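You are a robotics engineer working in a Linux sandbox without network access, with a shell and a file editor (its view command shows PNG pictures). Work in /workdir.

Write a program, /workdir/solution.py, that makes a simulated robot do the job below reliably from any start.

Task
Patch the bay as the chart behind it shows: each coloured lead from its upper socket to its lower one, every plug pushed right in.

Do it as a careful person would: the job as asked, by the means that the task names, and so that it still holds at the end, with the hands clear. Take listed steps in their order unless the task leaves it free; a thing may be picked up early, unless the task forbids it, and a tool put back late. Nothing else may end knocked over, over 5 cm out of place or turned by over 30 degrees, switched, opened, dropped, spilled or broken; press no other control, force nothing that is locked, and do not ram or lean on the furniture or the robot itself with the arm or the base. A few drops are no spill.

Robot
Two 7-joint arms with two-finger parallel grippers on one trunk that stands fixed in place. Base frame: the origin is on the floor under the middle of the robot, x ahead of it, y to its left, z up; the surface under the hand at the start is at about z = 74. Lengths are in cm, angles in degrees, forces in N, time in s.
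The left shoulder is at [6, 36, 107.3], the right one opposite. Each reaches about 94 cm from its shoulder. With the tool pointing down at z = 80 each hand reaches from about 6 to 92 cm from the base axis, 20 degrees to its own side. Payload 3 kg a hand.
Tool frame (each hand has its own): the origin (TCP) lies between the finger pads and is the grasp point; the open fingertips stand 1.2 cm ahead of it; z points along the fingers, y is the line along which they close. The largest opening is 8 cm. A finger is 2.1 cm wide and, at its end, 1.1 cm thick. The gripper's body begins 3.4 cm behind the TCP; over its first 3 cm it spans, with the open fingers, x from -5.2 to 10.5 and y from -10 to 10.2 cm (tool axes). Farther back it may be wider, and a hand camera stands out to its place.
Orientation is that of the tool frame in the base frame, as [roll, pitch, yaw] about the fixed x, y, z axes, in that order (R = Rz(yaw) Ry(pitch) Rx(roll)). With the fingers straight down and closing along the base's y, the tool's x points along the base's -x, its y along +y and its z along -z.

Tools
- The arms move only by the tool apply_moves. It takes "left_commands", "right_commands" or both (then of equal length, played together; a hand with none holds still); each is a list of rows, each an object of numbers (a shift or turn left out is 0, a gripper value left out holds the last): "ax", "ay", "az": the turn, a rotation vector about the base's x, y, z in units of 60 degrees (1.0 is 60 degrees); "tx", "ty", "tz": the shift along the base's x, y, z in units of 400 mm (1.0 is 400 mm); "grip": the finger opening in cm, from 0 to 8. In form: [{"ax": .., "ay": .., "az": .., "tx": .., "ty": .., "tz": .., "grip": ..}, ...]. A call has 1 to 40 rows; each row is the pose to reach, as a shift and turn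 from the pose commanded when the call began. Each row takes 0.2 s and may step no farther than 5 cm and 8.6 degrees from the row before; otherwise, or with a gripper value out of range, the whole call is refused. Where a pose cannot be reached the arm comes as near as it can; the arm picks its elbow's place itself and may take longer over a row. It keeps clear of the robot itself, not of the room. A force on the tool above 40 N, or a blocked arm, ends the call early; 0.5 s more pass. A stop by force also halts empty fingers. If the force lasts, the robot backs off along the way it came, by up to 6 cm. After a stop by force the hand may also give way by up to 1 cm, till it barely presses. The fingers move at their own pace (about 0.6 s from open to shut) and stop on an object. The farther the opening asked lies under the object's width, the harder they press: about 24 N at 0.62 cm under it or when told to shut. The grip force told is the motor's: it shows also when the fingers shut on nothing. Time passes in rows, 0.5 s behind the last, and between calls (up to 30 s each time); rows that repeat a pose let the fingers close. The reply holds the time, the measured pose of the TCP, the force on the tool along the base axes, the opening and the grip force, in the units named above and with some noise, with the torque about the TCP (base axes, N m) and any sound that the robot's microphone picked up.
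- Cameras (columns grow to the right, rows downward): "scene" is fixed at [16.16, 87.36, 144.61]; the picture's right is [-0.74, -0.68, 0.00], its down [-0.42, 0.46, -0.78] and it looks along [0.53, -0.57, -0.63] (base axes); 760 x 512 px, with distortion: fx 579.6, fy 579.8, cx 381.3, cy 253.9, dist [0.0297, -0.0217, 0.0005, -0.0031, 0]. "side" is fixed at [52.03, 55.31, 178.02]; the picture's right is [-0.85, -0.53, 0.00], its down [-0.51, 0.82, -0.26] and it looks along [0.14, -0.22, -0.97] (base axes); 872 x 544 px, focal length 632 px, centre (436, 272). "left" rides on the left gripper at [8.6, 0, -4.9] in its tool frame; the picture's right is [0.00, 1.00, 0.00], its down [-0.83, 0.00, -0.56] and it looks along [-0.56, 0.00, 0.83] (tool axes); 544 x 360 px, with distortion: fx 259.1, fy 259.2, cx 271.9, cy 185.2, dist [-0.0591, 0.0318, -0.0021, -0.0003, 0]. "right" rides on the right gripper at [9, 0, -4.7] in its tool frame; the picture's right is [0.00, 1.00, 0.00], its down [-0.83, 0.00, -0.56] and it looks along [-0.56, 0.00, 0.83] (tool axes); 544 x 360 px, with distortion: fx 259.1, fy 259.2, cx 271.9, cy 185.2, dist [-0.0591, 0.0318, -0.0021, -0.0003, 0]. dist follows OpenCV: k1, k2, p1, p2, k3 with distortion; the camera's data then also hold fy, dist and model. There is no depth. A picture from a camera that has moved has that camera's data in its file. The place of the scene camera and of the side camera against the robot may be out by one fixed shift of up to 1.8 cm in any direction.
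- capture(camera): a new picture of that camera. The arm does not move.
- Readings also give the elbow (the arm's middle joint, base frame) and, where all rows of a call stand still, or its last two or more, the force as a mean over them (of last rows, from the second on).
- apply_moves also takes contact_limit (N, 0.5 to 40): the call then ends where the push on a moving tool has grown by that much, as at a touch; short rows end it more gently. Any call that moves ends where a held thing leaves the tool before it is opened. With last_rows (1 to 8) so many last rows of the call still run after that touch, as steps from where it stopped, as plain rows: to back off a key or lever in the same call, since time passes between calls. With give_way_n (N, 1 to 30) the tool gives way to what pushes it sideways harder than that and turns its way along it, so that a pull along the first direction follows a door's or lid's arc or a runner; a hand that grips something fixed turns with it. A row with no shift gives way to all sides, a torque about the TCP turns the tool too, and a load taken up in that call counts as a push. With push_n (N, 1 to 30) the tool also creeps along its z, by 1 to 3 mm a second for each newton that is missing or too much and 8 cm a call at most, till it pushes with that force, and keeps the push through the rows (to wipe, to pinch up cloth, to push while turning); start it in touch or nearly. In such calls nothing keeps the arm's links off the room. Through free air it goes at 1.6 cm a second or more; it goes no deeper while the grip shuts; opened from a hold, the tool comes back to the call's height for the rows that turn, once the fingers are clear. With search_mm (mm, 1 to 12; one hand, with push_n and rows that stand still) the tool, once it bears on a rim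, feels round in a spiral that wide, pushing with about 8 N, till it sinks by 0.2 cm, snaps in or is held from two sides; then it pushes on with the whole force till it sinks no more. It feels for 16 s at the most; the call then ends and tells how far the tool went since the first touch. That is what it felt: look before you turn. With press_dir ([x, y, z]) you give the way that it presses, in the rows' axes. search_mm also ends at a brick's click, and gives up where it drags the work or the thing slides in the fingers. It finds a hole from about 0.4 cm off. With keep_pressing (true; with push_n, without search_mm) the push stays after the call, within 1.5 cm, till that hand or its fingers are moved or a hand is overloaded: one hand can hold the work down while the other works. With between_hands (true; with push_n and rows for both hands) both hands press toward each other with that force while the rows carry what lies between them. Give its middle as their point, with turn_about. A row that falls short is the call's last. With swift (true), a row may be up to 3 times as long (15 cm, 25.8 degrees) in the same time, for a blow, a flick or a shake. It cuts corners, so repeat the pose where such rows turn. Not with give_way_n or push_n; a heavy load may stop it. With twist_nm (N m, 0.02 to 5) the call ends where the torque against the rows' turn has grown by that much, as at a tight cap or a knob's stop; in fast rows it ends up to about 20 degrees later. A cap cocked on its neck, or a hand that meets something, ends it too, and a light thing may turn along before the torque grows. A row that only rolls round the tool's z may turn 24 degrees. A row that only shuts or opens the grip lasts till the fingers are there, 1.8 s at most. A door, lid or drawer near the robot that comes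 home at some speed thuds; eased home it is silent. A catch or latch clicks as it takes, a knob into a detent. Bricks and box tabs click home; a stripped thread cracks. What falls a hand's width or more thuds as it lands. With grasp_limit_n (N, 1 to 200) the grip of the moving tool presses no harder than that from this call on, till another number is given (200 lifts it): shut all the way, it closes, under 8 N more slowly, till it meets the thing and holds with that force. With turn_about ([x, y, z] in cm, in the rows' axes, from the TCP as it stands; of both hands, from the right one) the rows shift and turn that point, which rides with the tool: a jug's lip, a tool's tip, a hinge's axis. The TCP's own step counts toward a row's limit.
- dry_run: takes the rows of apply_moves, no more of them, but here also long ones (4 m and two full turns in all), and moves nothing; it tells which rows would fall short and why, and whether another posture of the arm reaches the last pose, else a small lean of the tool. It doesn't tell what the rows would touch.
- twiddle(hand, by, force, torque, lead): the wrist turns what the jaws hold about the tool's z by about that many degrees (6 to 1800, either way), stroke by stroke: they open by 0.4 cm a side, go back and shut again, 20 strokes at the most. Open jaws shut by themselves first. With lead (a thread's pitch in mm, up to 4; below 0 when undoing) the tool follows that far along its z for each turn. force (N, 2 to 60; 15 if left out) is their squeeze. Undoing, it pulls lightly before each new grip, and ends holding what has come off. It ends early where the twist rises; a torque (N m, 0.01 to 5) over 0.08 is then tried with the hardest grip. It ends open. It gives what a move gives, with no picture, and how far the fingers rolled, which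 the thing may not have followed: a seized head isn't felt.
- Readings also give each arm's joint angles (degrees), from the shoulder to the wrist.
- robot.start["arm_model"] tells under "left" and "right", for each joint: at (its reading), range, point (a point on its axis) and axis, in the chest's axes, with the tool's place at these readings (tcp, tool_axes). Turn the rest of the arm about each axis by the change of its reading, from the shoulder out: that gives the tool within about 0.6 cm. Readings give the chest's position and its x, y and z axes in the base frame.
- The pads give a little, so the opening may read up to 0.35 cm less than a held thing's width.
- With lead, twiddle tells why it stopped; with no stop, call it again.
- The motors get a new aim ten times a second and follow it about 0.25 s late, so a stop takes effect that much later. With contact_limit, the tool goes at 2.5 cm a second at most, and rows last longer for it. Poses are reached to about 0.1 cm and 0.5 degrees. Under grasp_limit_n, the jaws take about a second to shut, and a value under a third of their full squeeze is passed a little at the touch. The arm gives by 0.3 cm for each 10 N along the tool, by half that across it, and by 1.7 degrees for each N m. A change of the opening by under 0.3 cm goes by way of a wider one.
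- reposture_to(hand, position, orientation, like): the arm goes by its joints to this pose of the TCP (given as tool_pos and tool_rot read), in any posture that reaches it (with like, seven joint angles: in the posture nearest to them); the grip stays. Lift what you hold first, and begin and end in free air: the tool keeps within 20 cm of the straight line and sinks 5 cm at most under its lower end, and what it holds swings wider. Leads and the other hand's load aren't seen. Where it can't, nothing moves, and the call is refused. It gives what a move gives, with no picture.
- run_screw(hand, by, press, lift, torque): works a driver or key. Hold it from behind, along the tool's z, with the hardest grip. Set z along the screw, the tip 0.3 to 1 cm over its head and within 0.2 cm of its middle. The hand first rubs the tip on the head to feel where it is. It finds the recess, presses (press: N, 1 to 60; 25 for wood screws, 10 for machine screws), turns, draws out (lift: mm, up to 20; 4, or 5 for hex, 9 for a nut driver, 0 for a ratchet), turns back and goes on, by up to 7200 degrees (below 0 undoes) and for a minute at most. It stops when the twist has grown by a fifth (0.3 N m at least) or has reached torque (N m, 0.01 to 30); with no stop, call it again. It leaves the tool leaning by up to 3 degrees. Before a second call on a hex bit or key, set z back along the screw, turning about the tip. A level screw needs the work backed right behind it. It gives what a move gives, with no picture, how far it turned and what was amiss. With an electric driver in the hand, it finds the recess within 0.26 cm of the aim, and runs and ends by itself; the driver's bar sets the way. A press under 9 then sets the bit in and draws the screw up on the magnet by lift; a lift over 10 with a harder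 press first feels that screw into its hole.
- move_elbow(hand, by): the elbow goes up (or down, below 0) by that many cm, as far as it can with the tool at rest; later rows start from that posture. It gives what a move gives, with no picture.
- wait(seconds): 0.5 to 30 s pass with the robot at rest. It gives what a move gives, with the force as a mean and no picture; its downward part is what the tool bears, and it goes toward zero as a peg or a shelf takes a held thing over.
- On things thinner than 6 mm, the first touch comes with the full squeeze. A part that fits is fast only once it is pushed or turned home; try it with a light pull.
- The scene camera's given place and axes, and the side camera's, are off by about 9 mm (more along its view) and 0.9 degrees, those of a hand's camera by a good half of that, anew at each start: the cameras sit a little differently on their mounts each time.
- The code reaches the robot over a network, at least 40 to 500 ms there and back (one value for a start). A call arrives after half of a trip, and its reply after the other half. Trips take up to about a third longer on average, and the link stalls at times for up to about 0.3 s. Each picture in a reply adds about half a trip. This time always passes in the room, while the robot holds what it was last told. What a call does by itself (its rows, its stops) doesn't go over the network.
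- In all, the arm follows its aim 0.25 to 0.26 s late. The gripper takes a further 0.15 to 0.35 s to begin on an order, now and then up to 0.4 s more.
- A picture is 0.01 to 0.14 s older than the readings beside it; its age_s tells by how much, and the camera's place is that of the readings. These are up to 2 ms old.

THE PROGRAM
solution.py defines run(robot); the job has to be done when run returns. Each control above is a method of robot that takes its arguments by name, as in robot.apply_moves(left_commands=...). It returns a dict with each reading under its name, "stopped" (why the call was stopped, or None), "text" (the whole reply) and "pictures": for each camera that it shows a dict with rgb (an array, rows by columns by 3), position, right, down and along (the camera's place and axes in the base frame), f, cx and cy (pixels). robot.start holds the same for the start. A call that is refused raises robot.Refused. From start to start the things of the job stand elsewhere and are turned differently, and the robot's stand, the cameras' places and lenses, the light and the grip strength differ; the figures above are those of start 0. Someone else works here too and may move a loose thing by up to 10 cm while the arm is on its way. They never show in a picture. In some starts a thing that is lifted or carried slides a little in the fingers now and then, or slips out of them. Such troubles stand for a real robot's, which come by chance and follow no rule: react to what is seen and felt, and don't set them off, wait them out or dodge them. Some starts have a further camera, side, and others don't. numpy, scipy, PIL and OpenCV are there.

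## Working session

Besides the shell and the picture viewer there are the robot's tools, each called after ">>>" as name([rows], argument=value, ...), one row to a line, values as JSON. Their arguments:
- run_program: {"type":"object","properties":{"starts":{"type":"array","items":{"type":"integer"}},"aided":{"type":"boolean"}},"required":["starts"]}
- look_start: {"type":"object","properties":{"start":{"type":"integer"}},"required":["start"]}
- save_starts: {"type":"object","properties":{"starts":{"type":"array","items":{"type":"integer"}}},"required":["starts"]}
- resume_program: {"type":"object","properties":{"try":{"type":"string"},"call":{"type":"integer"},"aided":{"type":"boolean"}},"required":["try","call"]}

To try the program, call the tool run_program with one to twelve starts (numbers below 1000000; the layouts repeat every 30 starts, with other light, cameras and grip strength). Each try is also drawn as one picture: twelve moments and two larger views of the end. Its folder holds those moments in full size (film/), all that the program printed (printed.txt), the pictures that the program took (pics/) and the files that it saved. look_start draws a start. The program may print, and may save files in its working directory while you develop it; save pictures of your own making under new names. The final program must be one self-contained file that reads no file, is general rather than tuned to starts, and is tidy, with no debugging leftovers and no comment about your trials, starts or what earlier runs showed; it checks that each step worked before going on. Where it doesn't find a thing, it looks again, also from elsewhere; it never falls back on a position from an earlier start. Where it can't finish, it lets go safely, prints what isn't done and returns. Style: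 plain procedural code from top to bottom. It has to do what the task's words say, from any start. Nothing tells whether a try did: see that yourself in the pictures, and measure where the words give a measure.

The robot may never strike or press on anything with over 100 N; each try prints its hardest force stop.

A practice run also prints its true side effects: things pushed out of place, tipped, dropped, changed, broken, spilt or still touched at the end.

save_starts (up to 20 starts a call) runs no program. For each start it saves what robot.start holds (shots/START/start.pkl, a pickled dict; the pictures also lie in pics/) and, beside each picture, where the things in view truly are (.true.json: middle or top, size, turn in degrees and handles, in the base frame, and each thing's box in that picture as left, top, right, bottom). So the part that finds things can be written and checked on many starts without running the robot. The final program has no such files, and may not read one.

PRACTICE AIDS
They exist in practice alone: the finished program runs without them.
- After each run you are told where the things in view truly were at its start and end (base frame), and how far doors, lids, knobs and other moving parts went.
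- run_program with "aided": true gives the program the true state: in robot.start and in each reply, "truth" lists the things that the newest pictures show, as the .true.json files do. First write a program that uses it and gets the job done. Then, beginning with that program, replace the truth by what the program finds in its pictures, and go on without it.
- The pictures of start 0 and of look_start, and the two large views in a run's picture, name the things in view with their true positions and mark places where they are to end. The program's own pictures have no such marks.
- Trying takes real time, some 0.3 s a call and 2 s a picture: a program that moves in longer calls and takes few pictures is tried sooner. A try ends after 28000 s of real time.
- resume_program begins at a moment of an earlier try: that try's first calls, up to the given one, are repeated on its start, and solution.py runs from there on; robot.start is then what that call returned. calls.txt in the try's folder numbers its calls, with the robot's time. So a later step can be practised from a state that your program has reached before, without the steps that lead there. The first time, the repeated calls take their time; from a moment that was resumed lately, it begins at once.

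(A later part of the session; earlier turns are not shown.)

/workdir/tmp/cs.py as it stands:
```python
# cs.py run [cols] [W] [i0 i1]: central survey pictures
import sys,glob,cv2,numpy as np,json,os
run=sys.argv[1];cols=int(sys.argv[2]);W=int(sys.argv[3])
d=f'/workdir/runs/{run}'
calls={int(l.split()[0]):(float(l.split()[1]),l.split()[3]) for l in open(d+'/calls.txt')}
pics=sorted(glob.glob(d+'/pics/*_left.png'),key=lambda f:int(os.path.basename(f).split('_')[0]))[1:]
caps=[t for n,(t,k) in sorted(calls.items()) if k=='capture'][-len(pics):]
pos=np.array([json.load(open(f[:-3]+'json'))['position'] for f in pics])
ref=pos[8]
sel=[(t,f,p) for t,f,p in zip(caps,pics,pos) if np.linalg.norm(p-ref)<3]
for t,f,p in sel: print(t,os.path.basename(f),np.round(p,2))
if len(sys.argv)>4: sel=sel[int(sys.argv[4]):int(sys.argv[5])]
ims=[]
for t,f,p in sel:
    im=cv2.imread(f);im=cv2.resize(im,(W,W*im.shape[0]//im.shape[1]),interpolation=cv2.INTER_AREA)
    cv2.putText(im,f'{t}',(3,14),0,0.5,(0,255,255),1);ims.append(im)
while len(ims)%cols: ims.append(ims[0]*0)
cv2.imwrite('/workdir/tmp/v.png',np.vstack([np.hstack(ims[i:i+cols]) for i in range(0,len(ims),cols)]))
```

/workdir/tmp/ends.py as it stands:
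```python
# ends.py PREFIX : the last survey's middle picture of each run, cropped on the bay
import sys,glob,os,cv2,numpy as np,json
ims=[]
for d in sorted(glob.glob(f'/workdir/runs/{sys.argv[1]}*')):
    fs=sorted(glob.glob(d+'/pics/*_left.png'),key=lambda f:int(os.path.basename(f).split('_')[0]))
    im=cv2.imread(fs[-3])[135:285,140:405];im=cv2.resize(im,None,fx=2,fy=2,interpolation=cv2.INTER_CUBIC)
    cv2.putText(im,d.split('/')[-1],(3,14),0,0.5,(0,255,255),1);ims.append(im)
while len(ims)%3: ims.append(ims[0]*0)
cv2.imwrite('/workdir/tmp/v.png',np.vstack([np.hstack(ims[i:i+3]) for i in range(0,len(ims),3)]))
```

>>> run_program(starts=[971439,167187,274402,44763,662868,488853,213203,756052,146449,795519,703064,941305], aided=false)

```text
start 971439: the program ran to its end; ended at 1398 s after 574 calls; force stops 0; side effects: none; picture: runs/030_start971439/film.png
truly, at the start (base frame, cm): red patch lead middle [70.5, 58.6, 74.3]; red plug middle [79.8, 61.3, 74.7], turned -87.0 degrees; red plug middle [80.1, 57.0, 74.7], turned -87.0 degrees; orange patch lead middle [67.0, 13.9, 74.3]; orange plug middle [76.5, 16.0, 74.7], turned -90.0 degrees; orange plug middle [76.5, 11.7, 74.7], turned -90.0 degrees; yellow patch lead middle [67.1, 39.7, 74.3]; yellow plug middle [76.5, 41.8, 74.7], turned -90.0 degrees; yellow plug middle [76.5, 37.5, 74.7], turned -90.0 degrees; green patch lead middle [67.1, 22.4, 74.3]; green plug middle [76.5, 24.6, 74.7], turned -90.0 degrees; green plug middle [76.5, 20.3, 74.7], turned -90.0 degrees; blue patch lead middle [70.5, 73.2, 74.3]; blue plug middle [80.1, 71.6, 74.7], turned -113.0 degrees; blue plug middle [78.4, 67.6, 74.7], turned -113.0 degrees; purple patch lead middle [72.7, 3.1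, 74.3]
truly, at the end (base frame, cm): red patch lead middle [74.0, 46.3, 76.7]; red plug middle [82.8, 50.0, 81.0], turned -90.0 degrees; red plug middle [82.8, 41.6, 76.8], turned -90.0 degrees; orange patch lead middle [73.8, 47.5, 77.0]; orange plug middle [82.8, 50.0, 76.8], turned -90.0 degrees; orange plug middle [82.8, 45.8, 81.0], turned -90.0 degrees; yellow patch lead middle [73.9, 40.2, 76.8]; yellow plug middle [82.8, 41.6, 81.0], turned -90.0 degrees; yellow plug middle [82.8, 37.4, 76.8], turned -90.0 degrees; green patch lead middle [74.4, 41.1, 77.4]; green plug middle [82.8, 37.5, 81.0], turned -90.0 degrees; green plug middle [82.8, 45.8, 76.8], turned -90.0 degrees; blue patch lead middle [74.3, 29.2, 77.2]; blue plug middle [82.8, 33.2, 81.0], turned -90.0 degrees; blue plug middle [82.8, 29.0, 76.8], turned -90.0 degrees; purple patch lead middle [74.1, 26.5, 77.7]
The bay is patched as the chart shows.

start 167187: the program ran to its end; ended at 1285 s after 575 calls; force stops 0; side effects: none; picture: runs/030_start167187/film.png
truly, at the start (base frame, cm): red patch lead middle [67.0, 56.9, 74.3]; red plug middle [76.5, 59.0, 74.7], turned -90.0 degrees; red plug middle [76.5, 54.7, 74.7], turned -90.0 degrees; orange patch lead middle [67.0, 13.9, 74.3]; orange plug middle [76.5, 16.0, 74.7], turned -90.0 degrees; orange plug middle [76.5, 11.7, 74.7], turned -90.0 degrees; yellow patch lead middle [67.0, 39.7, 74.3]; yellow plug middle [76.5, 41.8, 74.7], turned -90.0 degrees; yellow plug middle [76.5, 37.5, 74.7], turned -90.0 degrees; green patch lead middle [67.0, 22.4, 74.3]; green plug middle [76.5, 24.6, 74.7], turned -90.0 degrees; green plug middle [76.5, 20.3, 74.7], turned -90.0 degrees; blue patch lead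 middle [68.6, 68.2, 74.3]; blue plug middle [78.0, 66.0, 74.7], turned -116.0 degrees; blue plug middle [76.1, 62.1, 74.7], turned -116.0 degrees; purple patch lead middle [70.7, -0.8, 74.3]
truly, at the end (base frame, cm): red patch lead middle [74.0, 46.2, 76.9]; red plug middle [82.8, 50.1, 81.0], turned -90.0 degrees; red plug middle [82.8, 41.7, 76.8], turned -90.0 degrees; orange patch lead middle [73.8, 47.4, 77.1]; orange plug middle [82.8, 50.1, 76.8], turned -90.0 degrees; orange plug middle [82.8, 45.9, 81.0], turned -90.0 degrees; yellow patch lead middle [73.9, 40.3, 76.9]; yellow plug middle [82.8, 41.7, 81.0], turned -90.0 degrees; yellow plug middle [82.8, 37.5, 76.8], turned -90.0 degrees; green patch lead middle [74.4, 41.2, 77.5]; green plug middle [82.8, 37.5, 81.0], turned -90.0 degrees; green plug middle [82.8, 45.8, 76.8], turned -90.0 degrees; blue patch lead middle [73.9, 29.7, 77.3]; blue plug middle [82.8, 33.3, 81.0], turned -90.0 degrees; blue plug middle [82.8, 29.0, 76.8], turned -90.0 degrees; purple patch lead middle [74.1, 26.9, 77.5]
The bay is patched as the chart shows.

start 274402: the program ran to its end; ended at 1296 s after 547 calls; force stops 0; side effects: none; picture: runs/030_start274402/film.png
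truly, at the start (base frame, cm): red patch lead middle [67.1, 56.8, 74.3]; red plug middle [76.5, 59.0, 74.7], turned -90.0 degrees; red plug middle [76.5, 54.7, 74.7], turned -90.0 degrees; orange patch lead middle [67.0, 13.9, 74.3]; orange plug middle [76.5, 16.0, 74.7], turned -90.0 degrees; orange plug middle [76.5, 11.7, 74.7], turned -90.0 degrees; yellow patch lead middle [67.1, 39.7, 74.3]; yellow plug middle [76.5, 41.8, 74.7], turned -90.0 degrees; yellow plug middle [76.5, 37.5, 74.7], turned -90.0 degrees; green patch lead middle [67.1, 22.4, 74.3]; green plug middle [76.5, 24.6, 74.7], turned -90.0 degrees; green plug middle [76.5, 20.3, 74.7], turned -90.0 degrees; blue patch lead middle [63.1, 67.5, 74.3]; blue plug middle [72.5, 69.5, 74.7], turned -91.0 degrees; blue plug middle [72.5, 65.2, 74.7], turned -91.0 degrees; purple patch lead middle [64.3, 1.0, 74.3]
truly, at the end (base frame, cm): red patch lead middle [74.0, 46.2, 76.7]; red plug middle [82.8, 50.0, 81.0], turned -90.0 degrees; red plug middle [82.8, 41.6, 76.8], turned -90.0 degrees; orange patch lead middle [73.8, 47.4, 77.0]; orange plug middle [82.8, 50.0, 76.8], turned -90.0 degrees; orange plug middle [82.8, 45.8, 81.0], turned -90.0 degrees; yellow patch lead middle [73.9, 40.1, 76.8]; yellow plug middle [82.8, 41.6, 81.0], turned -90.0 degrees; yellow plug middle [82.8, 37.4, 76.8], turned -90.0 degrees; green patch lead middle [74.5, 41.1, 77.3]; green plug middle [82.8, 37.4, 81.0], turned -90.0 degrees; green plug middle [82.8, 45.8, 76.8], turned -90.0 degrees; blue patch lead middle [74.1, 29.2, 77.7]; blue plug middle [82.8, 33.2, 81.0], turned -90.0 degrees; blue plug middle [82.8, 29.0, 76.8], turned -90.0 degrees; purple patch lead middle [74.0, 27.0, 77.3]
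The bay is patched as the chart shows.

start 44763: the program ran to its end; ended at 1487 s after 647 calls; force stops 0; side effects: none; picture: runs/030_start44763/film.png
truly, at the start (base frame, cm): red patch lead middle [67.0, 56.9, 74.3]; red plug middle [76.5, 59.0, 74.7], turned -90.0 degrees; red plug middle [76.5, 54.7, 74.7], turned -90.0 degrees; orange patch lead middle [67.0, 13.9, 74.3]; orange plug middle [76.5, 16.0, 74.7], turned -90.0 degrees; orange plug middle [76.5, 11.7, 74.7], turned -90.0 degrees; yellow patch lead middle [66.3, 40.6, 74.3]; yellow plug middle [75.9, 41.7, 74.7], turned -96.0 degrees; yellow plug middle [75.5, 37.4, 74.7], turned -96.0 degrees; green patch lead middle [67.0, 22.4, 74.3]; green plug middle [76.5, 24.6, 74.7], turned -90.0 degrees; green plug middle [76.5, 20.3, 74.7], turned -90.0 degrees; blue patch lead middle [68.6, 62.9, 74.3]; blue plug middle [77.0, 67.7, 74.7], turned -73.0 degrees; blue plug middle [78.2, 63.6, 74.7], turned -73.0 degrees; purple patch lead middle [66.1, 5.2, 74.3]
truly, at the end (base frame, cm): red patch lead middle [74.6, 45.5, 77.1]; red plug middle [82.8, 41.7, 76.8], turned -90.0 degrees; red plug middle [82.8, 50.0, 81.0], turned -89.0 degrees; orange patch lead middle [74.0, 47.6, 76.6]; orange plug middle [82.8, 50.1, 76.8], turned -90.0 degrees; orange plug middle [82.8, 45.8, 81.0], turned -89.0 degrees; yellow patch lead middle [73.6, 39.9, 77.5]; yellow plug middle [82.8, 41.7, 81.0], turned -90.0 degrees; yellow plug middle [82.8, 37.4, 76.8], turned -90.0 degrees; green patch lead middle [74.6, 43.1, 77.8]; green plug middle [82.8, 37.5, 81.0], turned -90.0 degrees; green plug middle [82.8, 45.8, 76.8], turned -90.0 degrees; blue patch lead middle [73.6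, 31.2, 77.8]; blue plug middle [82.8, 33.3, 81.0], turned -90.0 degrees; blue plug middle [82.8, 29.0, 76.8], turned -90.0 degrees; purple patch lead middle [73.8, 26.9, 78.1]
The bay is patched as the chart shows.

start 662868: the program ran to its end; ended at 1883 s after 728 calls; force stops 0; side effects: none; picture: runs/030_start662868/film.png
truly, at the start (base frame, cm): red patch lead middle [73.9, 56.9, 74.3]; red plug middle [81.4, 63.0, 74.7], turned -63.0 degrees; red plug middle [83.3, 59.2, 74.7], turned -63.0 degrees; orange patch lead middle [75.6, 9.4, 74.3]; orange plug middle [85.2, 8.2, 74.7], turned -110.0 degrees; orange plug middle [83.7, 4.1, 74.7], turned -110.0 degrees; yellow patch lead middle [67.0, 39.7, 74.3]; yellow plug middle [76.5, 41.8, 74.7], turned -90.0 degrees; yellow plug middle [76.5, 37.5, 74.7], turned -90.0 degrees; green patch lead middle [65.3, 22.6, 74.3]; green plug middle [74.5, 25.4, 74.7], turned -86.0 degrees; green plug middle [74.9, 21.1, 74.7], turned -86.0 degrees; blue patch lead middle [62.8, 72.3, 74.3]; blue plug middle [71.9, 68.8, 74.7], turned -124.0 degrees; blue plug middle [69.4, 65.3, 74.7], turned -124.0 degrees; purple patch lead middle [64.1, 0.7, 74.3]
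truly, at the end (base frame, cm): red patch lead middle [74.6, 46.9, 77.3]; red plug middle [82.8, 41.7, 76.8], turned -90.0 degrees; red plug middle [82.8, 50.0, 81.0], turned -90.0 degrees; orange patch lead middle [73.9, 47.3, 76.8]; orange plug middle [82.8, 50.1, 76.8], turned -90.0 degrees; orange plug middle [82.8, 45.9, 81.0], turned -90.0 degrees; yellow patch lead middle [73.8, 40.1, 77.1]; yellow plug middle [82.8, 41.7, 81.0], turned -90.0 degrees; yellow plug middle [82.8, 37.5, 76.8], turned -90.0 degrees; green patch lead middle [74.5, 41.0, 77.2]; green plug middle [82.8, 37.5, 81.0], turned -90.0 degrees; green plug middle [82.8, 45.8, 76.8], turned -90.0 degrees; blue patch lead middle [74.2, 30.7, 77.0]; blue plug middle [82.8, 29.1, 76.8], turned -90.0 degrees; blue plug middle [82.8, 33.2, 81.0], turned -90.0 degrees; purple patch lead middle [74.3, 26.8, 77.0]
The bay is patched as the chart shows.

start 488853: the program ran to its end; ended at 1261 s after 544 calls; force stops 0; side effects: none; picture: runs/030_start488853/film.png
truly, at the start (base frame, cm): red patch lead middle [67.1, 56.8, 74.3]; red plug middle [76.5, 59.0, 74.7], turned -90.0 degrees; red plug middle [76.5, 54.7, 74.7], turned -90.0 degrees; orange patch lead middle [67.0, 13.9, 74.3]; orange plug middle [76.5, 16.0, 74.7], turned -90.0 degrees; orange plug middle [76.5, 11.7, 74.7], turned -90.0 degrees; yellow patch lead middle [66.3, 40.5, 74.3]; yellow plug middle [75.9, 41.7, 74.7], turned -96.0 degrees; yellow plug middle [75.5, 37.4, 74.7], turned -96.0 degrees; green patch lead middle [67.1, 22.4, 74.3]; green plug middle [76.5, 24.6, 74.7], turned -90.0 degrees; green plug middle [76.5, 20.3, 74.7], turned -90.0 degrees; blue patch lead middle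 [68.6, 62.9, 74.3]; blue plug middle [77.0, 67.7, 74.7], turned -73.0 degrees; blue plug middle [78.2, 63.5, 74.7], turned -73.0 degrees; purple patch lead middle [66.1, 5.2, 74.3]
truly, at the end (base frame, cm): red patch lead middle [74.0, 46.2, 76.7]; red plug middle [82.8, 50.0, 81.0], turned -90.0 degrees; red plug middle [82.8, 41.6, 76.8], turned -90.0 degrees; orange patch lead middle [73.8, 47.4, 77.1]; orange plug middle [82.8, 50.0, 76.8], turned -90.0 degrees; orange plug middle [82.8, 45.8, 81.0], turned -90.0 degrees; yellow patch lead middle [73.9, 40.2, 76.9]; yellow plug middle [82.8, 41.6, 81.0], turned -90.0 degrees; yellow plug middle [82.8, 37.4, 76.8], turned -90.0 degrees; green patch lead middle [74.7, 40.7, 77.3]; green plug middle [82.8, 37.4, 81.0], turned -90.0 degrees; green plug middle [82.8, 45.8, 76.8], turned -90.0 degrees; blue patch lead middle [74.1, 29.4, 77.2]; blue plug middle [82.8, 33.2, 81.0], turned -90.0 degrees; blue plug middle [82.8, 29.0, 76.8], turned -90.0 degrees; purple patch lead middle [74.2, 26.8, 77.4]
The bay is patched as the chart shows.

start 213203: the program ran to its end; ended at 1287 s after 572 calls; force stops 0; side effects: none; picture: runs/030_start213203/film.png
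truly, at the start (base frame, cm): red patch lead middle [67.1, 56.8, 74.3]; red plug middle [76.5, 59.0, 74.7], turned -90.0 degrees; red plug middle [76.5, 54.7, 74.7], turned -90.0 degrees; orange patch lead middle [67.0, 13.9, 74.3]; orange plug middle [76.5, 16.0, 74.7], turned -90.0 degrees; orange plug middle [76.5, 11.7, 74.7], turned -90.0 degrees; yellow patch lead middle [67.1, 39.7, 74.3]; yellow plug middle [76.5, 41.8, 74.7], turned -90.0 degrees; yellow plug middle [76.5, 37.5, 74.7], turned -90.0 degrees; green patch lead middle [67.1, 22.4, 74.3]; green plug middle [76.5, 24.6, 74.7], turned -90.0 degrees; green plug middle [76.5, 20.3, 74.7], turned -90.0 degrees; blue patch lead middle [70.3, 69.6, 74.3]; blue plug middle [79.1, 65.7, 74.7], turned -127.0 degrees; blue plug middle [76.5, 62.2, 74.7], turned -127.0 degrees; purple patch lead middle [66.7, -0.3, 74.3]
truly, at the end (base frame, cm): red patch lead middle [74.0, 46.2, 76.6]; red plug middle [82.7, 50.0, 81.0], turned -90.0 degrees; red plug middle [82.8, 41.6, 76.8], turned -90.0 degrees; orange patch lead middle [73.8, 47.4, 77.0]; orange plug middle [82.8, 50.0, 76.8], turned -90.0 degrees; orange plug middle [82.8, 45.8, 81.0], turned -90.0 degrees; yellow patch lead middle [73.8, 40.1, 77.0]; yellow plug middle [82.8, 41.6, 81.0], turned -90.0 degrees; yellow plug middle [82.8, 37.4, 76.8], turned -90.0 degrees; green patch lead middle [74.6, 40.8, 77.3]; green plug middle [82.8, 37.4, 81.0], turned -90.0 degrees; green plug middle [82.8, 45.8, 76.8], turned -90.0 degrees; blue patch lead middle [73.6, 31.5, 77.4]; blue plug middle [82.8, 33.2, 81.0], turned -90.0 degrees; blue plug middle [82.8, 29.0, 76.8], turned -90.0 degrees; purple patch lead middle [74.0, 27.3, 77.6]
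The bay is patched as the chart shows.

start 756052: the program ran to its end; ended at 1279 s after 543 calls; force stops 0; side effects: none; picture: runs/030_start756052/film.png
truly, at the start (base frame, cm): red patch lead middle [67.0, 56.9, 74.3]; red plug middle [76.5, 59.0, 74.7], turned -90.0 degrees; red plug middle [76.5, 54.7, 74.7], turned -90.0 degrees; orange patch lead middle [67.0, 13.9, 74.3]; orange plug middle [76.5, 16.0, 74.7], turned -90.0 degrees; orange plug middle [76.5, 11.7, 74.7], turned -90.0 degrees; yellow patch lead middle [67.0, 39.7, 74.3]; yellow plug middle [76.5, 41.8, 74.7], turned -90.0 degrees; yellow plug middle [76.5, 37.5, 74.7], turned -90.0 degrees; green patch lead middle [67.0, 22.4, 74.3]; green plug middle [76.5, 24.6, 74.7], turned -90.0 degrees; green plug middle [76.5, 20.3, 74.7], turned -90.0 degrees; blue patch lead middle [63.1, 67.5, 74.3]; blue plug middle [72.5, 69.5, 74.7], turned -91.0 degrees; blue plug middle [72.4, 65.2, 74.7], turned -91.0 degrees; purple patch lead middle [64.3, 1.1, 74.3]
truly, at the end (base frame, cm): red patch lead middle [73.9, 46.2, 76.9]; red plug middle [82.8, 50.0, 81.0], turned -90.0 degrees; red plug middle [82.8, 41.7, 76.8], turned -90.0 degrees; orange patch lead middle [73.8, 47.4, 77.0]; orange plug middle [82.8, 50.1, 76.8], turned -90.0 degrees; orange plug middle [82.8, 45.8, 81.0], turned -90.0 degrees; yellow patch lead middle [73.9, 40.2, 76.8]; yellow plug middle [82.8, 41.7, 81.0], turned -90.0 degrees; yellow plug middle [82.8, 37.4, 76.8], turned -90.0 degrees; green patch lead middle [74.8, 40.7, 77.3]; green plug middle [82.8, 37.5, 81.0], turned -91.0 degrees; green plug middle [82.8, 45.8, 76.8], turned -90.0 degrees; blue patch lead middle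 [74.0, 29.5, 77.2]; blue plug middle [82.8, 33.2, 81.0], turned -90.0 degrees; blue plug middle [82.8, 29.0, 76.8], turned -90.0 degrees; purple patch lead middle [74.1, 26.8, 77.5]
The bay is patched as the chart shows.

start 146449: the program ran to its end; ended at 1387 s after 556 calls; force stops 0; side effects: none; picture: runs/030_start146449/film.png
truly, at the start (base frame, cm): red patch lead middle [73.8, 61.8, 74.3]; red plug middle [83.4, 63.6, 74.7], turned -112.0 degrees; red plug middle [81.8, 59.6, 74.7], turned -112.0 degrees; orange patch lead middle [69.3, 14.4, 74.3]; orange plug middle [79.0, 14.0, 74.7], turned -105.0 degrees; orange plug middle [77.9, 9.9, 74.7], turned -105.0 degrees; yellow patch lead middle [67.0, 39.7, 74.3]; yellow plug middle [76.5, 41.8, 74.7], turned -90.0 degrees; yellow plug middle [76.5, 37.5, 74.7], turned -90.0 degrees; green patch lead middle [65.8, 24.6, 74.3]; green plug middle [75.5, 25.5, 74.7], turned -97.0 degrees; green plug middle [74.9, 21.2, 74.7], turned -97.0 degrees; blue patch lead middle [64.7, 64.0, 74.3]; blue plug middle [73.6, 67.9, 74.7], turned -79.0 degrees; blue plug middle [74.4, 63.6, 74.7], turned -79.0 degrees; purple patch lead middle [66.5, 8.7, 74.3]
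truly, at the end (base frame, cm): red patch lead middle [74.5, 46.4, 78.0]; red plug middle [82.8, 41.7, 76.8], turned -90.0 degrees; red plug middle [82.8, 50.1, 81.0], turned -90.0 degrees; orange patch lead middle [73.8, 47.4, 77.1]; orange plug middle [82.8, 50.1, 76.8], turned -90.0 degrees; orange plug middle [82.8, 45.9, 81.0], turned -90.0 degrees; yellow patch lead middle [73.8, 40.1, 77.1]; yellow plug middle [82.8, 41.7, 81.0], turned -90.0 degrees; yellow plug middle [82.8, 37.5, 76.8], turned -90.0 degrees; green patch lead middle [74.4, 41.1, 77.2]; green plug middle [82.8, 37.5, 81.0], turned -90.0 degrees; green plug middle [82.8, 45.8, 76.8], turned -90.0 degrees; blue patch lead middle [74.0, 29.6, 77.3]; blue plug middle [82.8, 33.3, 81.0], turned -90.0 degrees; blue plug middle [82.8, 29.0, 76.8], turned -90.0 degrees; purple patch lead middle [74.2, 26.8, 77.5]
The bay is patched as the chart shows.

start 795519: the program ran to its end; ended at 1564 s after 719 calls; force stops 0; side effects: none; picture: runs/030_start795519/film.png
truly, at the start (base frame, cm): red patch lead middle [70.5, 58.6, 74.3]; red plug middle [79.8, 61.3, 74.7], turned -87.0 degrees; red plug middle [80.1, 57.0, 74.7], turned -87.0 degrees; orange patch lead middle [67.0, 13.9, 74.3]; orange plug middle [76.5, 16.0, 74.7], turned -90.0 degrees; orange plug middle [76.5, 11.7, 74.7], turned -90.0 degrees; yellow patch lead middle [67.1, 39.7, 74.3]; yellow plug middle [76.5, 41.8, 74.7], turned -90.0 degrees; yellow plug middle [76.5, 37.5, 74.7], turned -90.0 degrees; green patch lead middle [67.1, 22.4, 74.3]; green plug middle [76.5, 24.6, 74.7], turned -90.0 degrees; green plug middle [76.5, 20.3, 74.7], turned -90.0 degrees; blue patch lead middle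 [70.5, 73.2, 74.3]; blue plug middle [80.1, 71.6, 74.7], turned -113.0 degrees; blue plug middle [78.4, 67.6, 74.7], turned -113.0 degrees; purple patch lead middle [72.7, 3.1, 74.3]
truly, at the end (base frame, cm): red patch lead middle [74.6, 45.5, 76.8]; red plug middle [82.8, 41.7, 76.8], turned -90.0 degrees; red plug middle [82.8, 50.0, 81.0], turned -89.0 degrees; orange patch lead middle [74.1, 47.7, 76.5]; orange plug middle [82.8, 50.0, 76.8], turned -90.0 degrees; orange plug middle [82.8, 45.8, 81.0], turned -89.0 degrees; yellow patch lead middle [73.6, 39.9, 77.5]; yellow plug middle [82.8, 41.6, 81.0], turned -89.0 degrees; yellow plug middle [82.8, 37.4, 76.8], turned -90.0 degrees; green patch lead middle [74.3, 42.5, 77.4]; green plug middle [82.8, 37.5, 81.0], turned -90.0 degrees; green plug middle [82.8, 45.8, 76.8], turned -90.0 degrees; blue patch lead middle [74.2, 31.8, 77.2]; blue plug middle [82.8, 29.1, 76.8], turned -90.0 degrees; blue plug middle [82.8, 33.2, 81.0], turned -90.0 degrees; purple patch lead middle [74.0, 27.5, 77.4]
Not done: the upper socket 8 from the left has no plug pushed right in.

start 703064: the program ran to its end; ended at 1374 s after 598 calls; force stops 0; side effects: none; picture: runs/030_start703064/film.png
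truly, at the start (base frame, cm): red patch lead middle [75.3, 63.7, 74.3]; red plug middle [84.8, 65.7, 74.7], turned -91.0 degrees; red plug middle [84.7, 61.4, 74.7], turned -91.0 degrees; orange patch lead middle [67.2, 12.7, 74.4]; orange plug middle [76.4, 16.3, 74.7], turned -79.0 degrees; orange plug middle [76.7, 11.9, 74.7], turned -84.0 degrees; yellow patch lead middle [67.1, 39.7, 74.3]; yellow plug middle [76.5, 41.8, 74.7], turned -90.0 degrees; yellow plug middle [76.5, 37.5, 74.7], turned -90.0 degrees; green patch lead middle [67.1, 22.4, 74.3]; green plug middle [76.5, 24.6, 74.7], turned -90.0 degrees; green plug middle [76.5, 20.3, 74.7], turned -90.0 degrees; blue patch lead middle [65.6, 70.0, 74.3]; blue plug middle [75.2, 71.3, 74.7], turned -95.0 degrees; blue plug middle [74.8, 67.0, 74.7], turned -95.0 degrees; purple patch lead middle [74.8, 10.1, 74.9]
truly, at the end (base frame, cm): red patch lead middle [74.4, 45.2, 77.5]; red plug middle [82.8, 41.7, 76.8], turned -90.0 degrees; red plug middle [82.8, 50.0, 81.0], turned -90.0 degrees; orange patch lead middle [74.1, 47.6, 76.5]; orange plug middle [82.8, 50.0, 76.8], turned -90.0 degrees; orange plug middle [82.8, 45.8, 81.0], turned -89.0 degrees; yellow patch lead middle [73.6, 39.9, 77.5]; yellow plug middle [82.8, 41.6, 81.0], turned -90.0 degrees; yellow plug middle [82.8, 37.4, 76.8], turned -90.0 degrees; green patch lead middle [74.5, 42.9, 77.9]; green plug middle [82.8, 37.5, 81.0], turned -90.0 degrees; green plug middle [82.8, 45.8, 76.8], turned -90.0 degrees; blue patch lead middle [74.0, 29.5, 77.4]; blue plug middle [82.8, 33.2, 81.0], turned -90.0 degrees; blue plug middle [82.8, 29.0, 76.8], turned -90.0 degrees; purple patch lead middle [74.3, 28.6, 77.1]
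The bay is patched as the chart shows.

start 941305: the program ran to its end; ended at 1357 s after 570 calls; force stops 0; side effects: none; picture: runs/030_start941305/film.png
truly, at the start (base frame, cm): red patch lead middle [67.0, 56.9, 74.3]; red plug middle [76.5, 59.0, 74.7], turned -90.0 degrees; red plug middle [76.5, 54.7, 74.7], turned -90.0 degrees; orange patch lead middle [67.0, 13.9, 74.3]; orange plug middle [76.5, 16.0, 74.7], turned -90.0 degrees; orange plug middle [76.5, 11.7, 74.7], turned -90.0 degrees; yellow patch lead middle [67.0, 39.7, 74.3]; yellow plug middle [76.5, 41.8, 74.7], turned -90.0 degrees; yellow plug middle [76.5, 37.5, 74.7], turned -90.0 degrees; green patch lead middle [67.0, 22.4, 74.3]; green plug middle [76.5, 24.6, 74.7], turned -90.0 degrees; green plug middle [76.5, 20.3, 74.7], turned -90.0 degrees; blue patch lead middle [68.8, 73.9, 74.3]; blue plug middle [77.8, 70.4, 74.7], turned -124.0 degrees; blue plug middle [75.4, 66.8, 74.7], turned -124.0 degrees; purple patch lead middle [65.3, -1.1, 74.3]
truly, at the end (base frame, cm): red patch lead middle [74.0, 46.2, 76.8]; red plug middle [82.8, 50.1, 81.0], turned -90.0 degrees; red plug middle [82.8, 41.7, 76.8], turned -90.0 degrees; orange patch lead middle [73.8, 47.4, 77.0]; orange plug middle [82.8, 50.1, 76.8], turned -90.0 degrees; orange plug middle [82.8, 45.9, 81.0], turned -90.0 degrees; yellow patch lead middle [73.9, 40.2, 76.8]; yellow plug middle [82.8, 41.7, 81.0], turned -90.0 degrees; yellow plug middle [82.8, 37.5, 76.8], turned -90.0 degrees; green patch lead middle [74.6, 40.9, 77.3]; green plug middle [82.8, 37.5, 81.0], turned -90.0 degrees; green plug middle [82.8, 45.8, 76.8], turned -90.0 degrees; blue patch lead middle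 [74.1, 29.4, 77.2]; blue plug middle [82.8, 33.3, 81.0], turned -90.0 degrees; blue plug middle [82.8, 29.0, 76.8], turned -90.0 degrees; purple patch lead middle [74.2, 26.6, 77.5]
The bay is patched as the chart shows.
```

```bash
cd /workdir; python3 tmp/ends.py 030; cp tmp/v.png tmp/v_ends.png; python3 tmp/cs.py 030_start795519 5 360 | awk '{printf "%s ", $1}'
```

```text
28.4 117.6 203.7 299.9 386.9 453.8 545.6 619.1 636.1 653.8 670.7 712.1 790.3 861.1 935.3 1022.2 1093.3 1177.9 1241.4 1306.5 1371.0 1432.1 1463.3 1476.3 1490.0 1503.4 1519.1 1533.2 1546.9 1560.2 
```

View /workdir/tmp/v_ends.png

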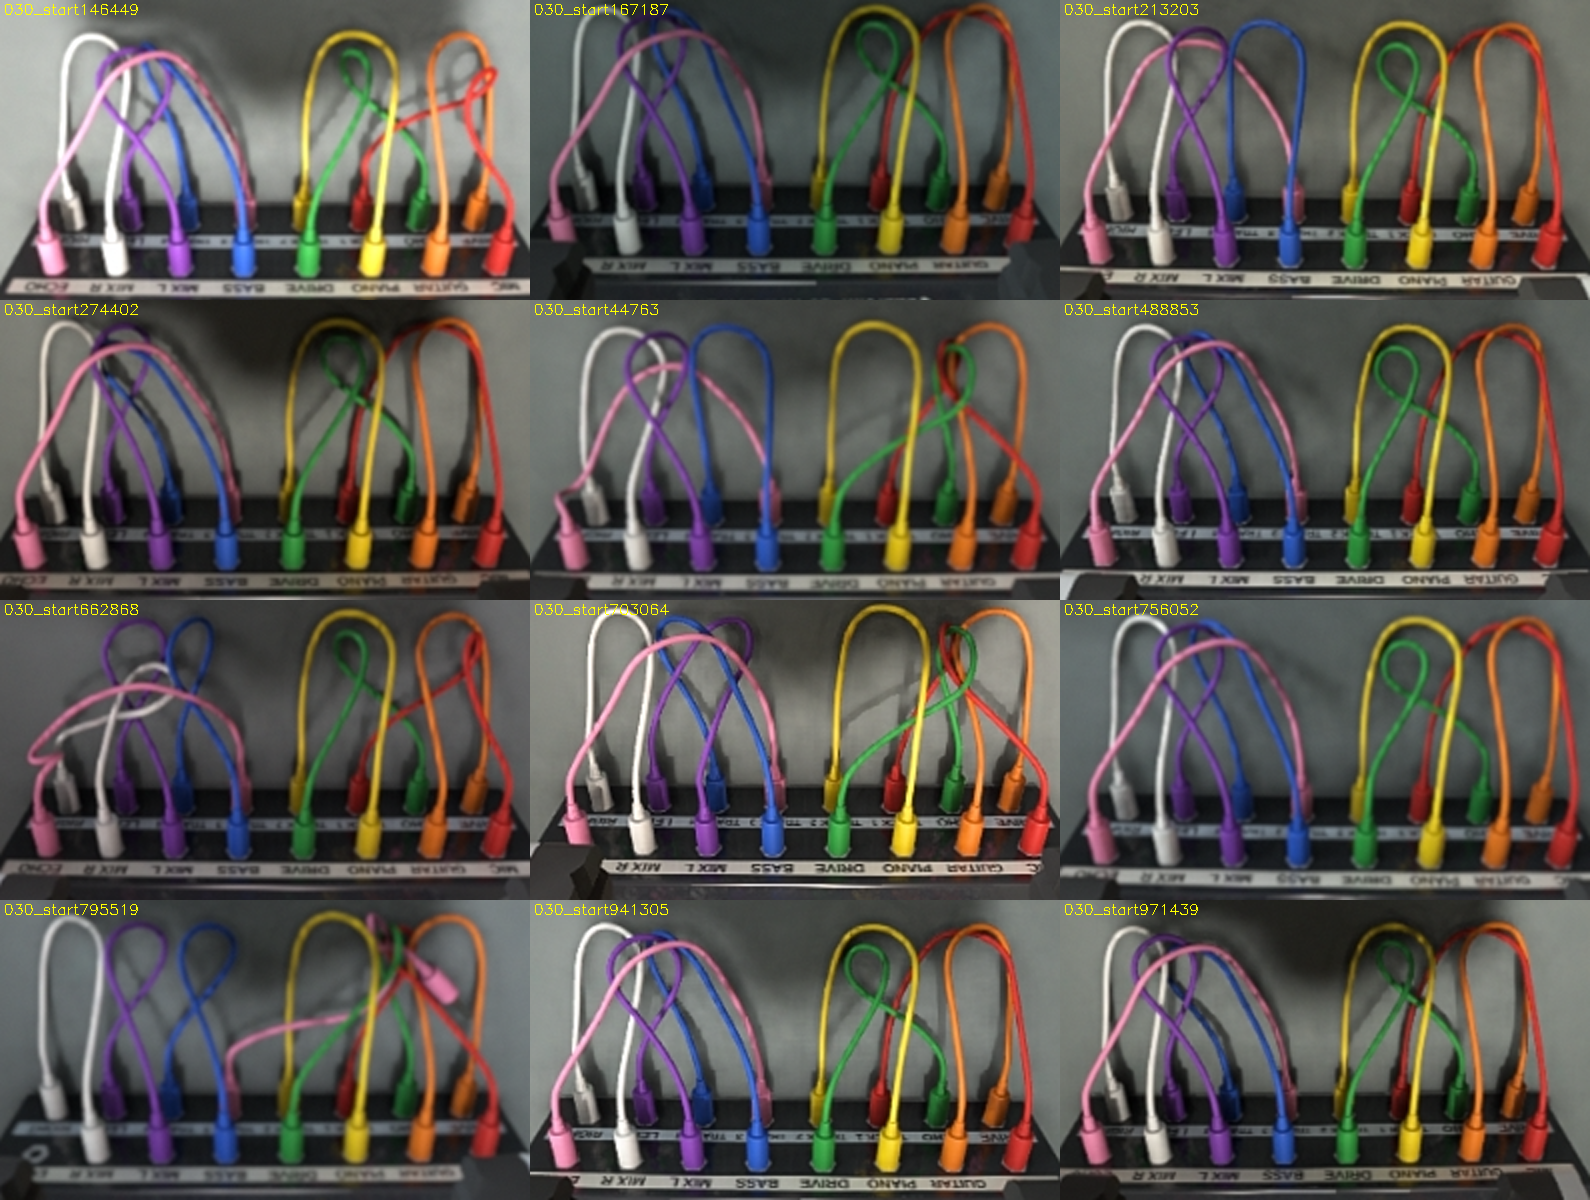

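View /workdir/tmp/v.png

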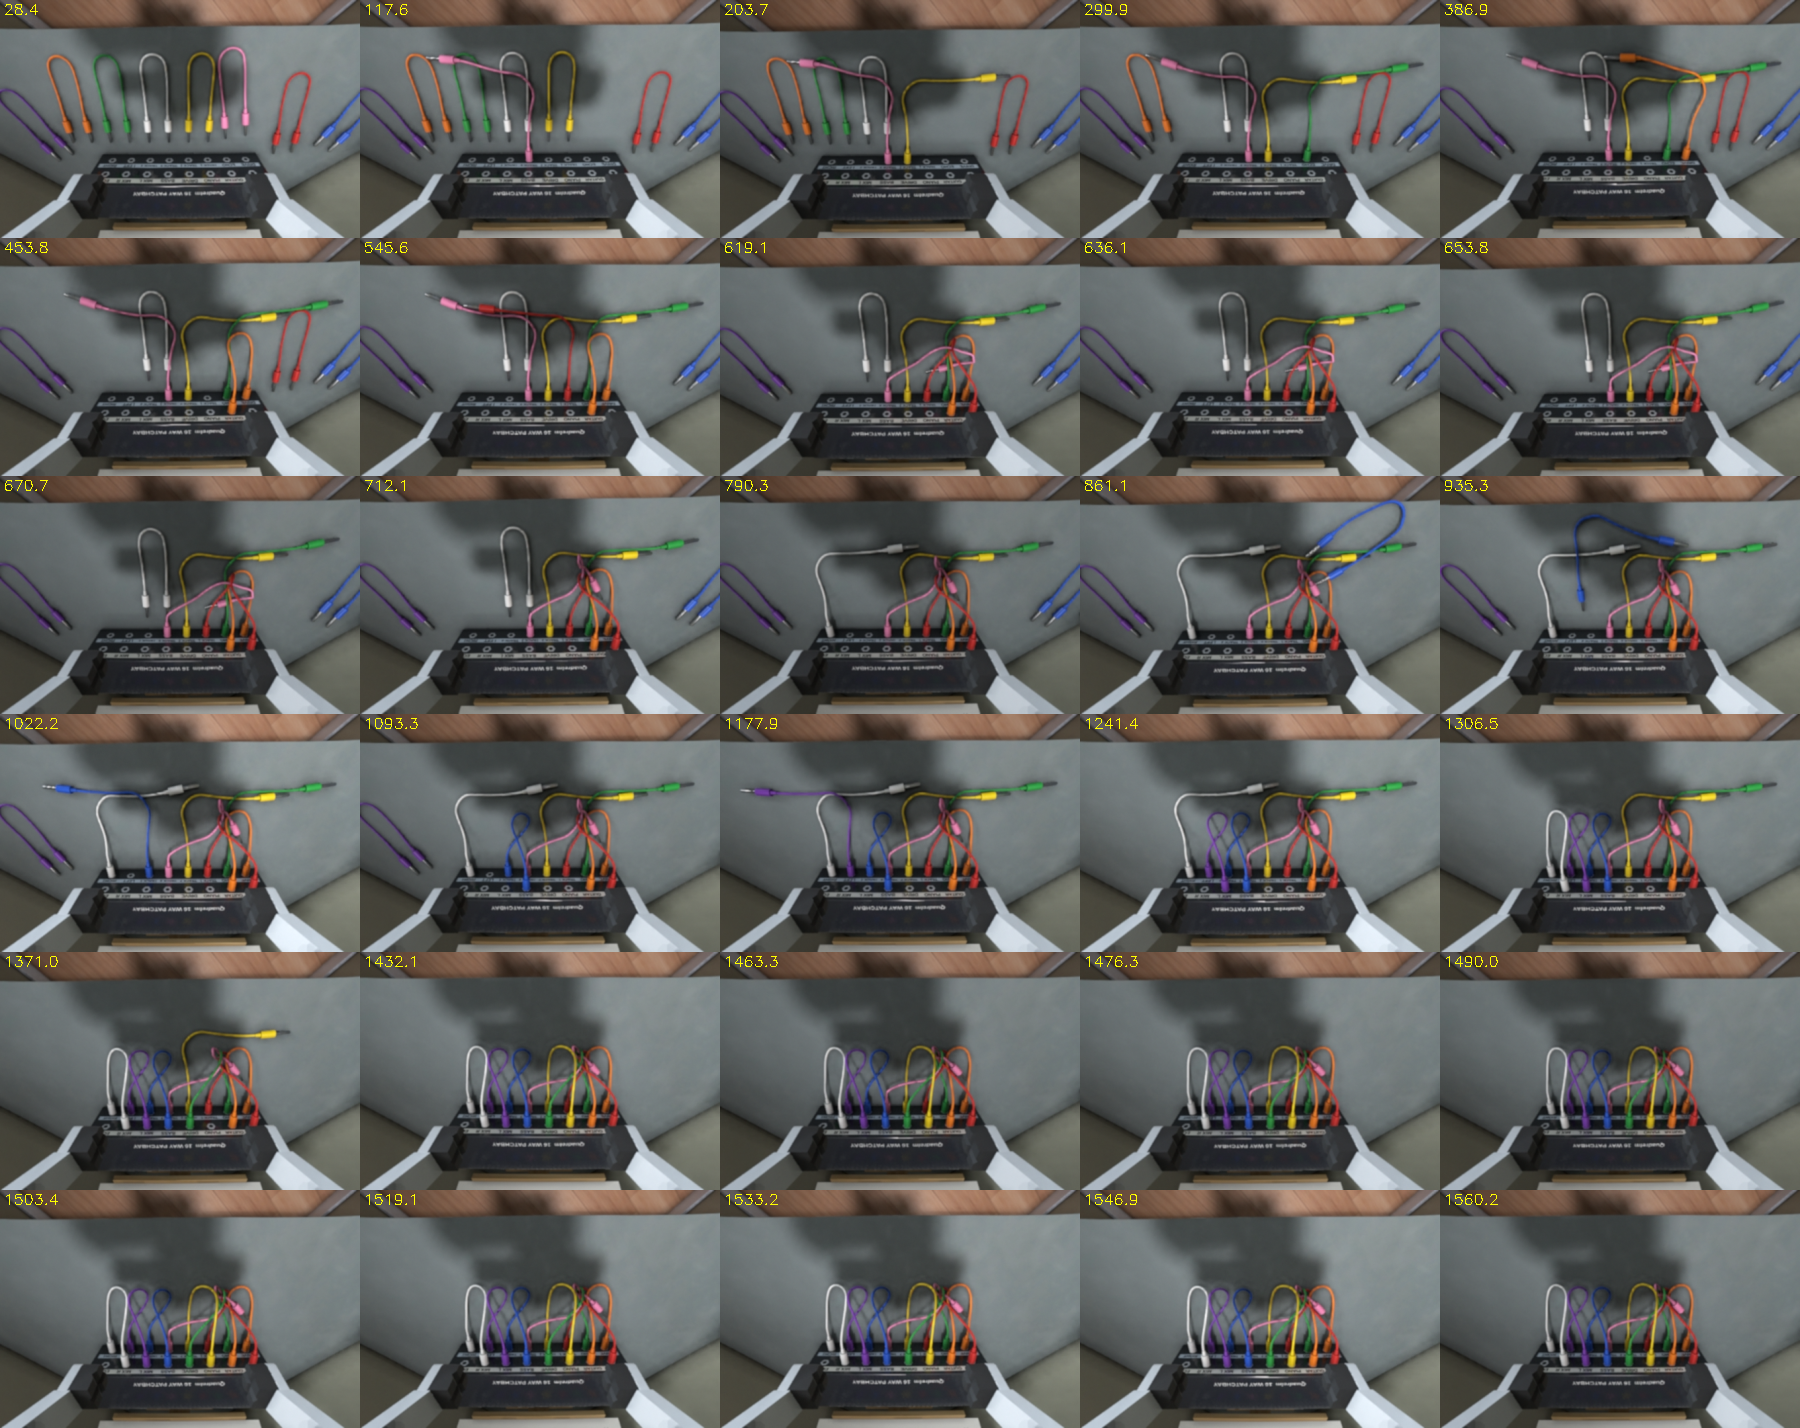

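```bash
cd /workdir; cat tmp/plans.py; for r in runs/02[2-59]_*; do b=$(basename $r); [ -f $r/log.txt ] && { printf "%-14s %2d  " $b $(( ${b##*start} % 30 )); bash tmp/sm.sh $b | tail -n +2 | awk '{printf "%s%s ", $3, ($NF=="<<<<<"?"*":"")}'; echo; }; done | sort -k2 -n
```

```text
# plans.py RUN... : the plan at the first survey (and others)
import sys;sys.path.insert(0,'/workdir/tmp')
from off import *
import time
def jobs(run):
    J=sorted(glob.glob(f'/workdir/runs/{run}/job*.pkl'),key=lambda f:int(re.findall(r'job(\d+)',f)[0]))
    T=[float(l.split()[1]) for l in open(f'/workdir/runs/{run}/log.txt') if l.startswith('survey')]
    for k,t in enumerate(T[:len(J)-1]):
        job=SimpleNamespace(**pickle.load(open(J[k+1],'rb')));prev=pickle.load(open(J[k],'rb'))
        job.plugged=prev['plugged'];job.tried=prev['tried'];job.failures=prev['failures']
        yield t,job
if __name__=='__main__':
  for run in sys.argv[1:]:
    t,job=next(jobs(run));t0=time.time()
    src.LOG=lambda *a:print(run,*a,end=' ')
    next_step(job,list(range(16)),None);print(round(time.time()-t0,1),'s')
023_start60     0  Pr Yl Or Gl Rr R* R G O Y Bl B Vl V Wl* Wl* Wl W P 
024_start91     1  Pr Or Rl R Yl Gl G Y O Wl Vr Bl B V W P 
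023_start62     2  Yr Rl Gr G* G* G Y Wl Pr Ol O R Vr Bl B V P W 
024_start93     3  Pr Yl* Y Or Gl Rr R* R G O Y Vr Wl Bl B W* W* W V P 
024_start94     4  Pr Or Rl R Yl Gl G Y O Wl Vr Bl B V W P 
023_start65     5  Wr* Wr* Wr* Pl Gr Yr Rl Y Ol O R G Br B Vr V Wr* Wr* Wr* Wr* Wl W* W P 
023_start66     6  Pr Or Rl R Yl Gl G Y O Vr Wl Bl* Bl B W V P 
025_start96     6  Pr Or Rl R Yl Gl G Y O Vr Wl Bl* Bl B W V P 
024_start97     7  Pl Gr Yr Rl Y Ol O R G Wl Br B Vr V W* W* W P 
022_start39     9  G Ol O R Y R* R* R* R* R* R* R* R* R* R* R* R* Wl* 
023_start69     9  Pr Or Rl R Yl Gl G Y O Wl Vr Bl* Bl B V W P 
025_start99     9  Pr Yl Or Gl Rr R* R* R G O Y Vr Wl Bl* Bl B W V P 
023_start72    12  Pr Or Rl R Yl Gl G Y O Wr* Wr Bl B Vl V W* W* W* P* P W* W* W* W* W* W* W* W* 
024_start102   12  Pr Or Rl R Yl Gl G Y O Wr* Wr Bl B Vl V W P* P 
029_start7002  12  Pr Yl Gl Or O Rr R* R G Y Wl Vr* Vr* Vr Bl* Bl B* B V W P 
023_start73    13  Pr Or Rl R Yl Gl G Y O Wl Vr Bl B V W P 
025_start103   13  Pr* Pr Or Rl R Yl Gl G Y O Vr Wl* Wl Bl B W V P 
023_start74    14  Wr Pl Gr Ol* Ol O Yr Rl R Y G Vl* Vl Br B V* V P W 
025_start104   14  Pl Gr Ol O Yr* Yr Rl R Y G* G Wl Br B Vr* Vr V W P 
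023_start75    15  Pr Or Rl R Yl* Y Gl G Y O Wl Vr Bl* Bl B V W P 
025_start105   15  Pr Or Rl R Yl Gl G Y O Vr Wl Bl* Bl B W V P 
024_start107   17  Pr Yl* Yl Gl Or O Rr R* R* R G Y Wl Vr Bl B V W P 
029_start9017  17  Pr Yl* Yl Gl Or O Rr R* R* Wl* R* G R Wl* W Br B Vr V W* W* W P Y 
024_start108   18  Gl Wr Pr Yl Or* Or O Rr R Y G Bl B Vl V P W 
023_start79    19  Pr Yl Gl Or O Rr R* R G Y Wl Vr Bl B V W P 
025_start109   19  Pr Yl Gl Or O Rr R* R G Y Vr Wl Bl B W V P 
023_start80    20  Pr Or Rl R Yl Gl G Y O Vr* Vr Wl Bl* Bl B* B W V P 
025_start110   20  Pr Or Rl R Yl Gl G Y O Vr* Vr Wl Bl B W V P 
023_start81    21  Pl Gr Yr Rl Y Ol* Ol* Ol O R G Wl Br B Vr V W* W P 
025_start111   21  Pl Gr* Gr Yr Rl Y Ol* Ol* Ol O R G Wl Br B Vr V W P 
024_start112   22  Pr Or Rl R Yl Gl G Y O Wl Vr Bl B V W P 
024_start113   23  Pr Yl Gl Or O Rr R G Y Vr Wl Bl B W V P 
024_start114   24  Pr Or Rl R Yl Gl G Y O Wl Vr Bl B V W P 
024_start115   25  Pr Or Rl R Yl Gl G Y O Vr Wl Bl* Bl B W V P 
024_start116   26  Pl Gr Yr Rl Y Ol O R G Br B Vr V Wr* Wr* Wr* Wr* Wr* Wr* Wr* Wr* Wr* Wl W P 
025_start116   26  Pr Or Rl R Yl Gl G Y O Vr Wl Bl B W V P 
025_start117   27  Pr Or Rl R Yl Gl G Y O Vr Wl Bl B W V P 
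025_start118   28  Pr Yl Gl Or O Rr R G Y Vr Wl Bl B W V P 
025_start119   29  Pr Or Rl R Yl Gl G Y O Vr Wl Bl B W V P 
```

```bash
cd /workdir; cat tmp/off.py | head -60; grep -n "1.5 \* between" tmp/src.py; nproc
```

```text
# offline helpers: rebuild a survey from a run's pictures
import sys,glob,os,json,pickle,re,numpy as np,cv2
sys.path.insert(0,'/workdir/tmp')
from types import SimpleNamespace
from data import load,sheet
import src
from src import *
src.LOG=lambda *a:None
def surveys(run):
    d=f'/workdir/runs/{run}'
    calls={int(l.split()[0]):(float(l.split()[1]),l.split()[3]) for l in open(d+'/calls.txt')}
    pics=sorted(glob.glob(d+'/pics/*_left.png'),key=lambda f:int(os.path.basename(f).split('_')[0]))[1:]
    caps=[t for n,(t,k) in sorted(calls.items()) if k=='capture'][-len(pics):]
    T=[float(l.split()[1]) for l in open(d+'/log.txt') if l.startswith('survey')]
    J=sorted(glob.glob(d+'/job*.pkl'),key=lambda f:int(re.findall(r'job(\d+)',f)[0]))
    out=[]
    for t,j in zip(T,J):
        k=max(i for i,c in enumerate(caps) if c<=t+0.6)
        fs=pics[k-4:k+1]
        fs.sort(key=lambda f:-json.load(open(f[:-3]+'json'))['position'][1])
        out.append((t,j,fs))
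    return out
def state(run,t):
    t,j,fs=min(surveys(run),key=lambda s:abs(s[0]-t))
    job=SimpleNamespace(**pickle.load(open(j,'rb')))
    job.pictures=[load(f) for f in fs]
    job.views=[placed(p,job.bay,job.mount) for p in job.pictures]
    if job.table is None: map_room(job)
    return job
COL=np.array([(255,0,0),(255,140,0),(255,255,0),(0,200,0),(40,90,255),(150,0,220),(255,255,255),(255,150,200)])
def topmap(job,s=7):
    im=np.full((42*s,110*s,3),40,np.uint8)
    def px(p): return (int((p[1]+55)*s),int((p[0]+34)*s))
    g=np.stack(np.meshgrid(np.arange(42*s)/s-34,np.arange(110*s)/s-55,indexing='ij'),-1)
    g=np.dstack([g,0*g[...,0]])
    im[on_map(job,job.table,g)]=75; im[on_map(job,job.blocked,g)]//=2
    for l,t in enumerate(job.traces):
        for p in t: cv2.circle(im,px(p),1 if p[3]<0.3 else 2,COL[l].tolist(),-1)
    for l,ps in enumerate(getattr(job,'plugs',[])):
        for p in ps: cv2.arrowedLine(im,px(p),px(p[:3]+4.3*direction(p[3])),(0,255,255),1)
    return im
885:        cost += 1.5 * between(leg + SWEEP * side, (other_leg, other_tip)) + 0.5 * between(other_plug, (leg, tip))
2
```

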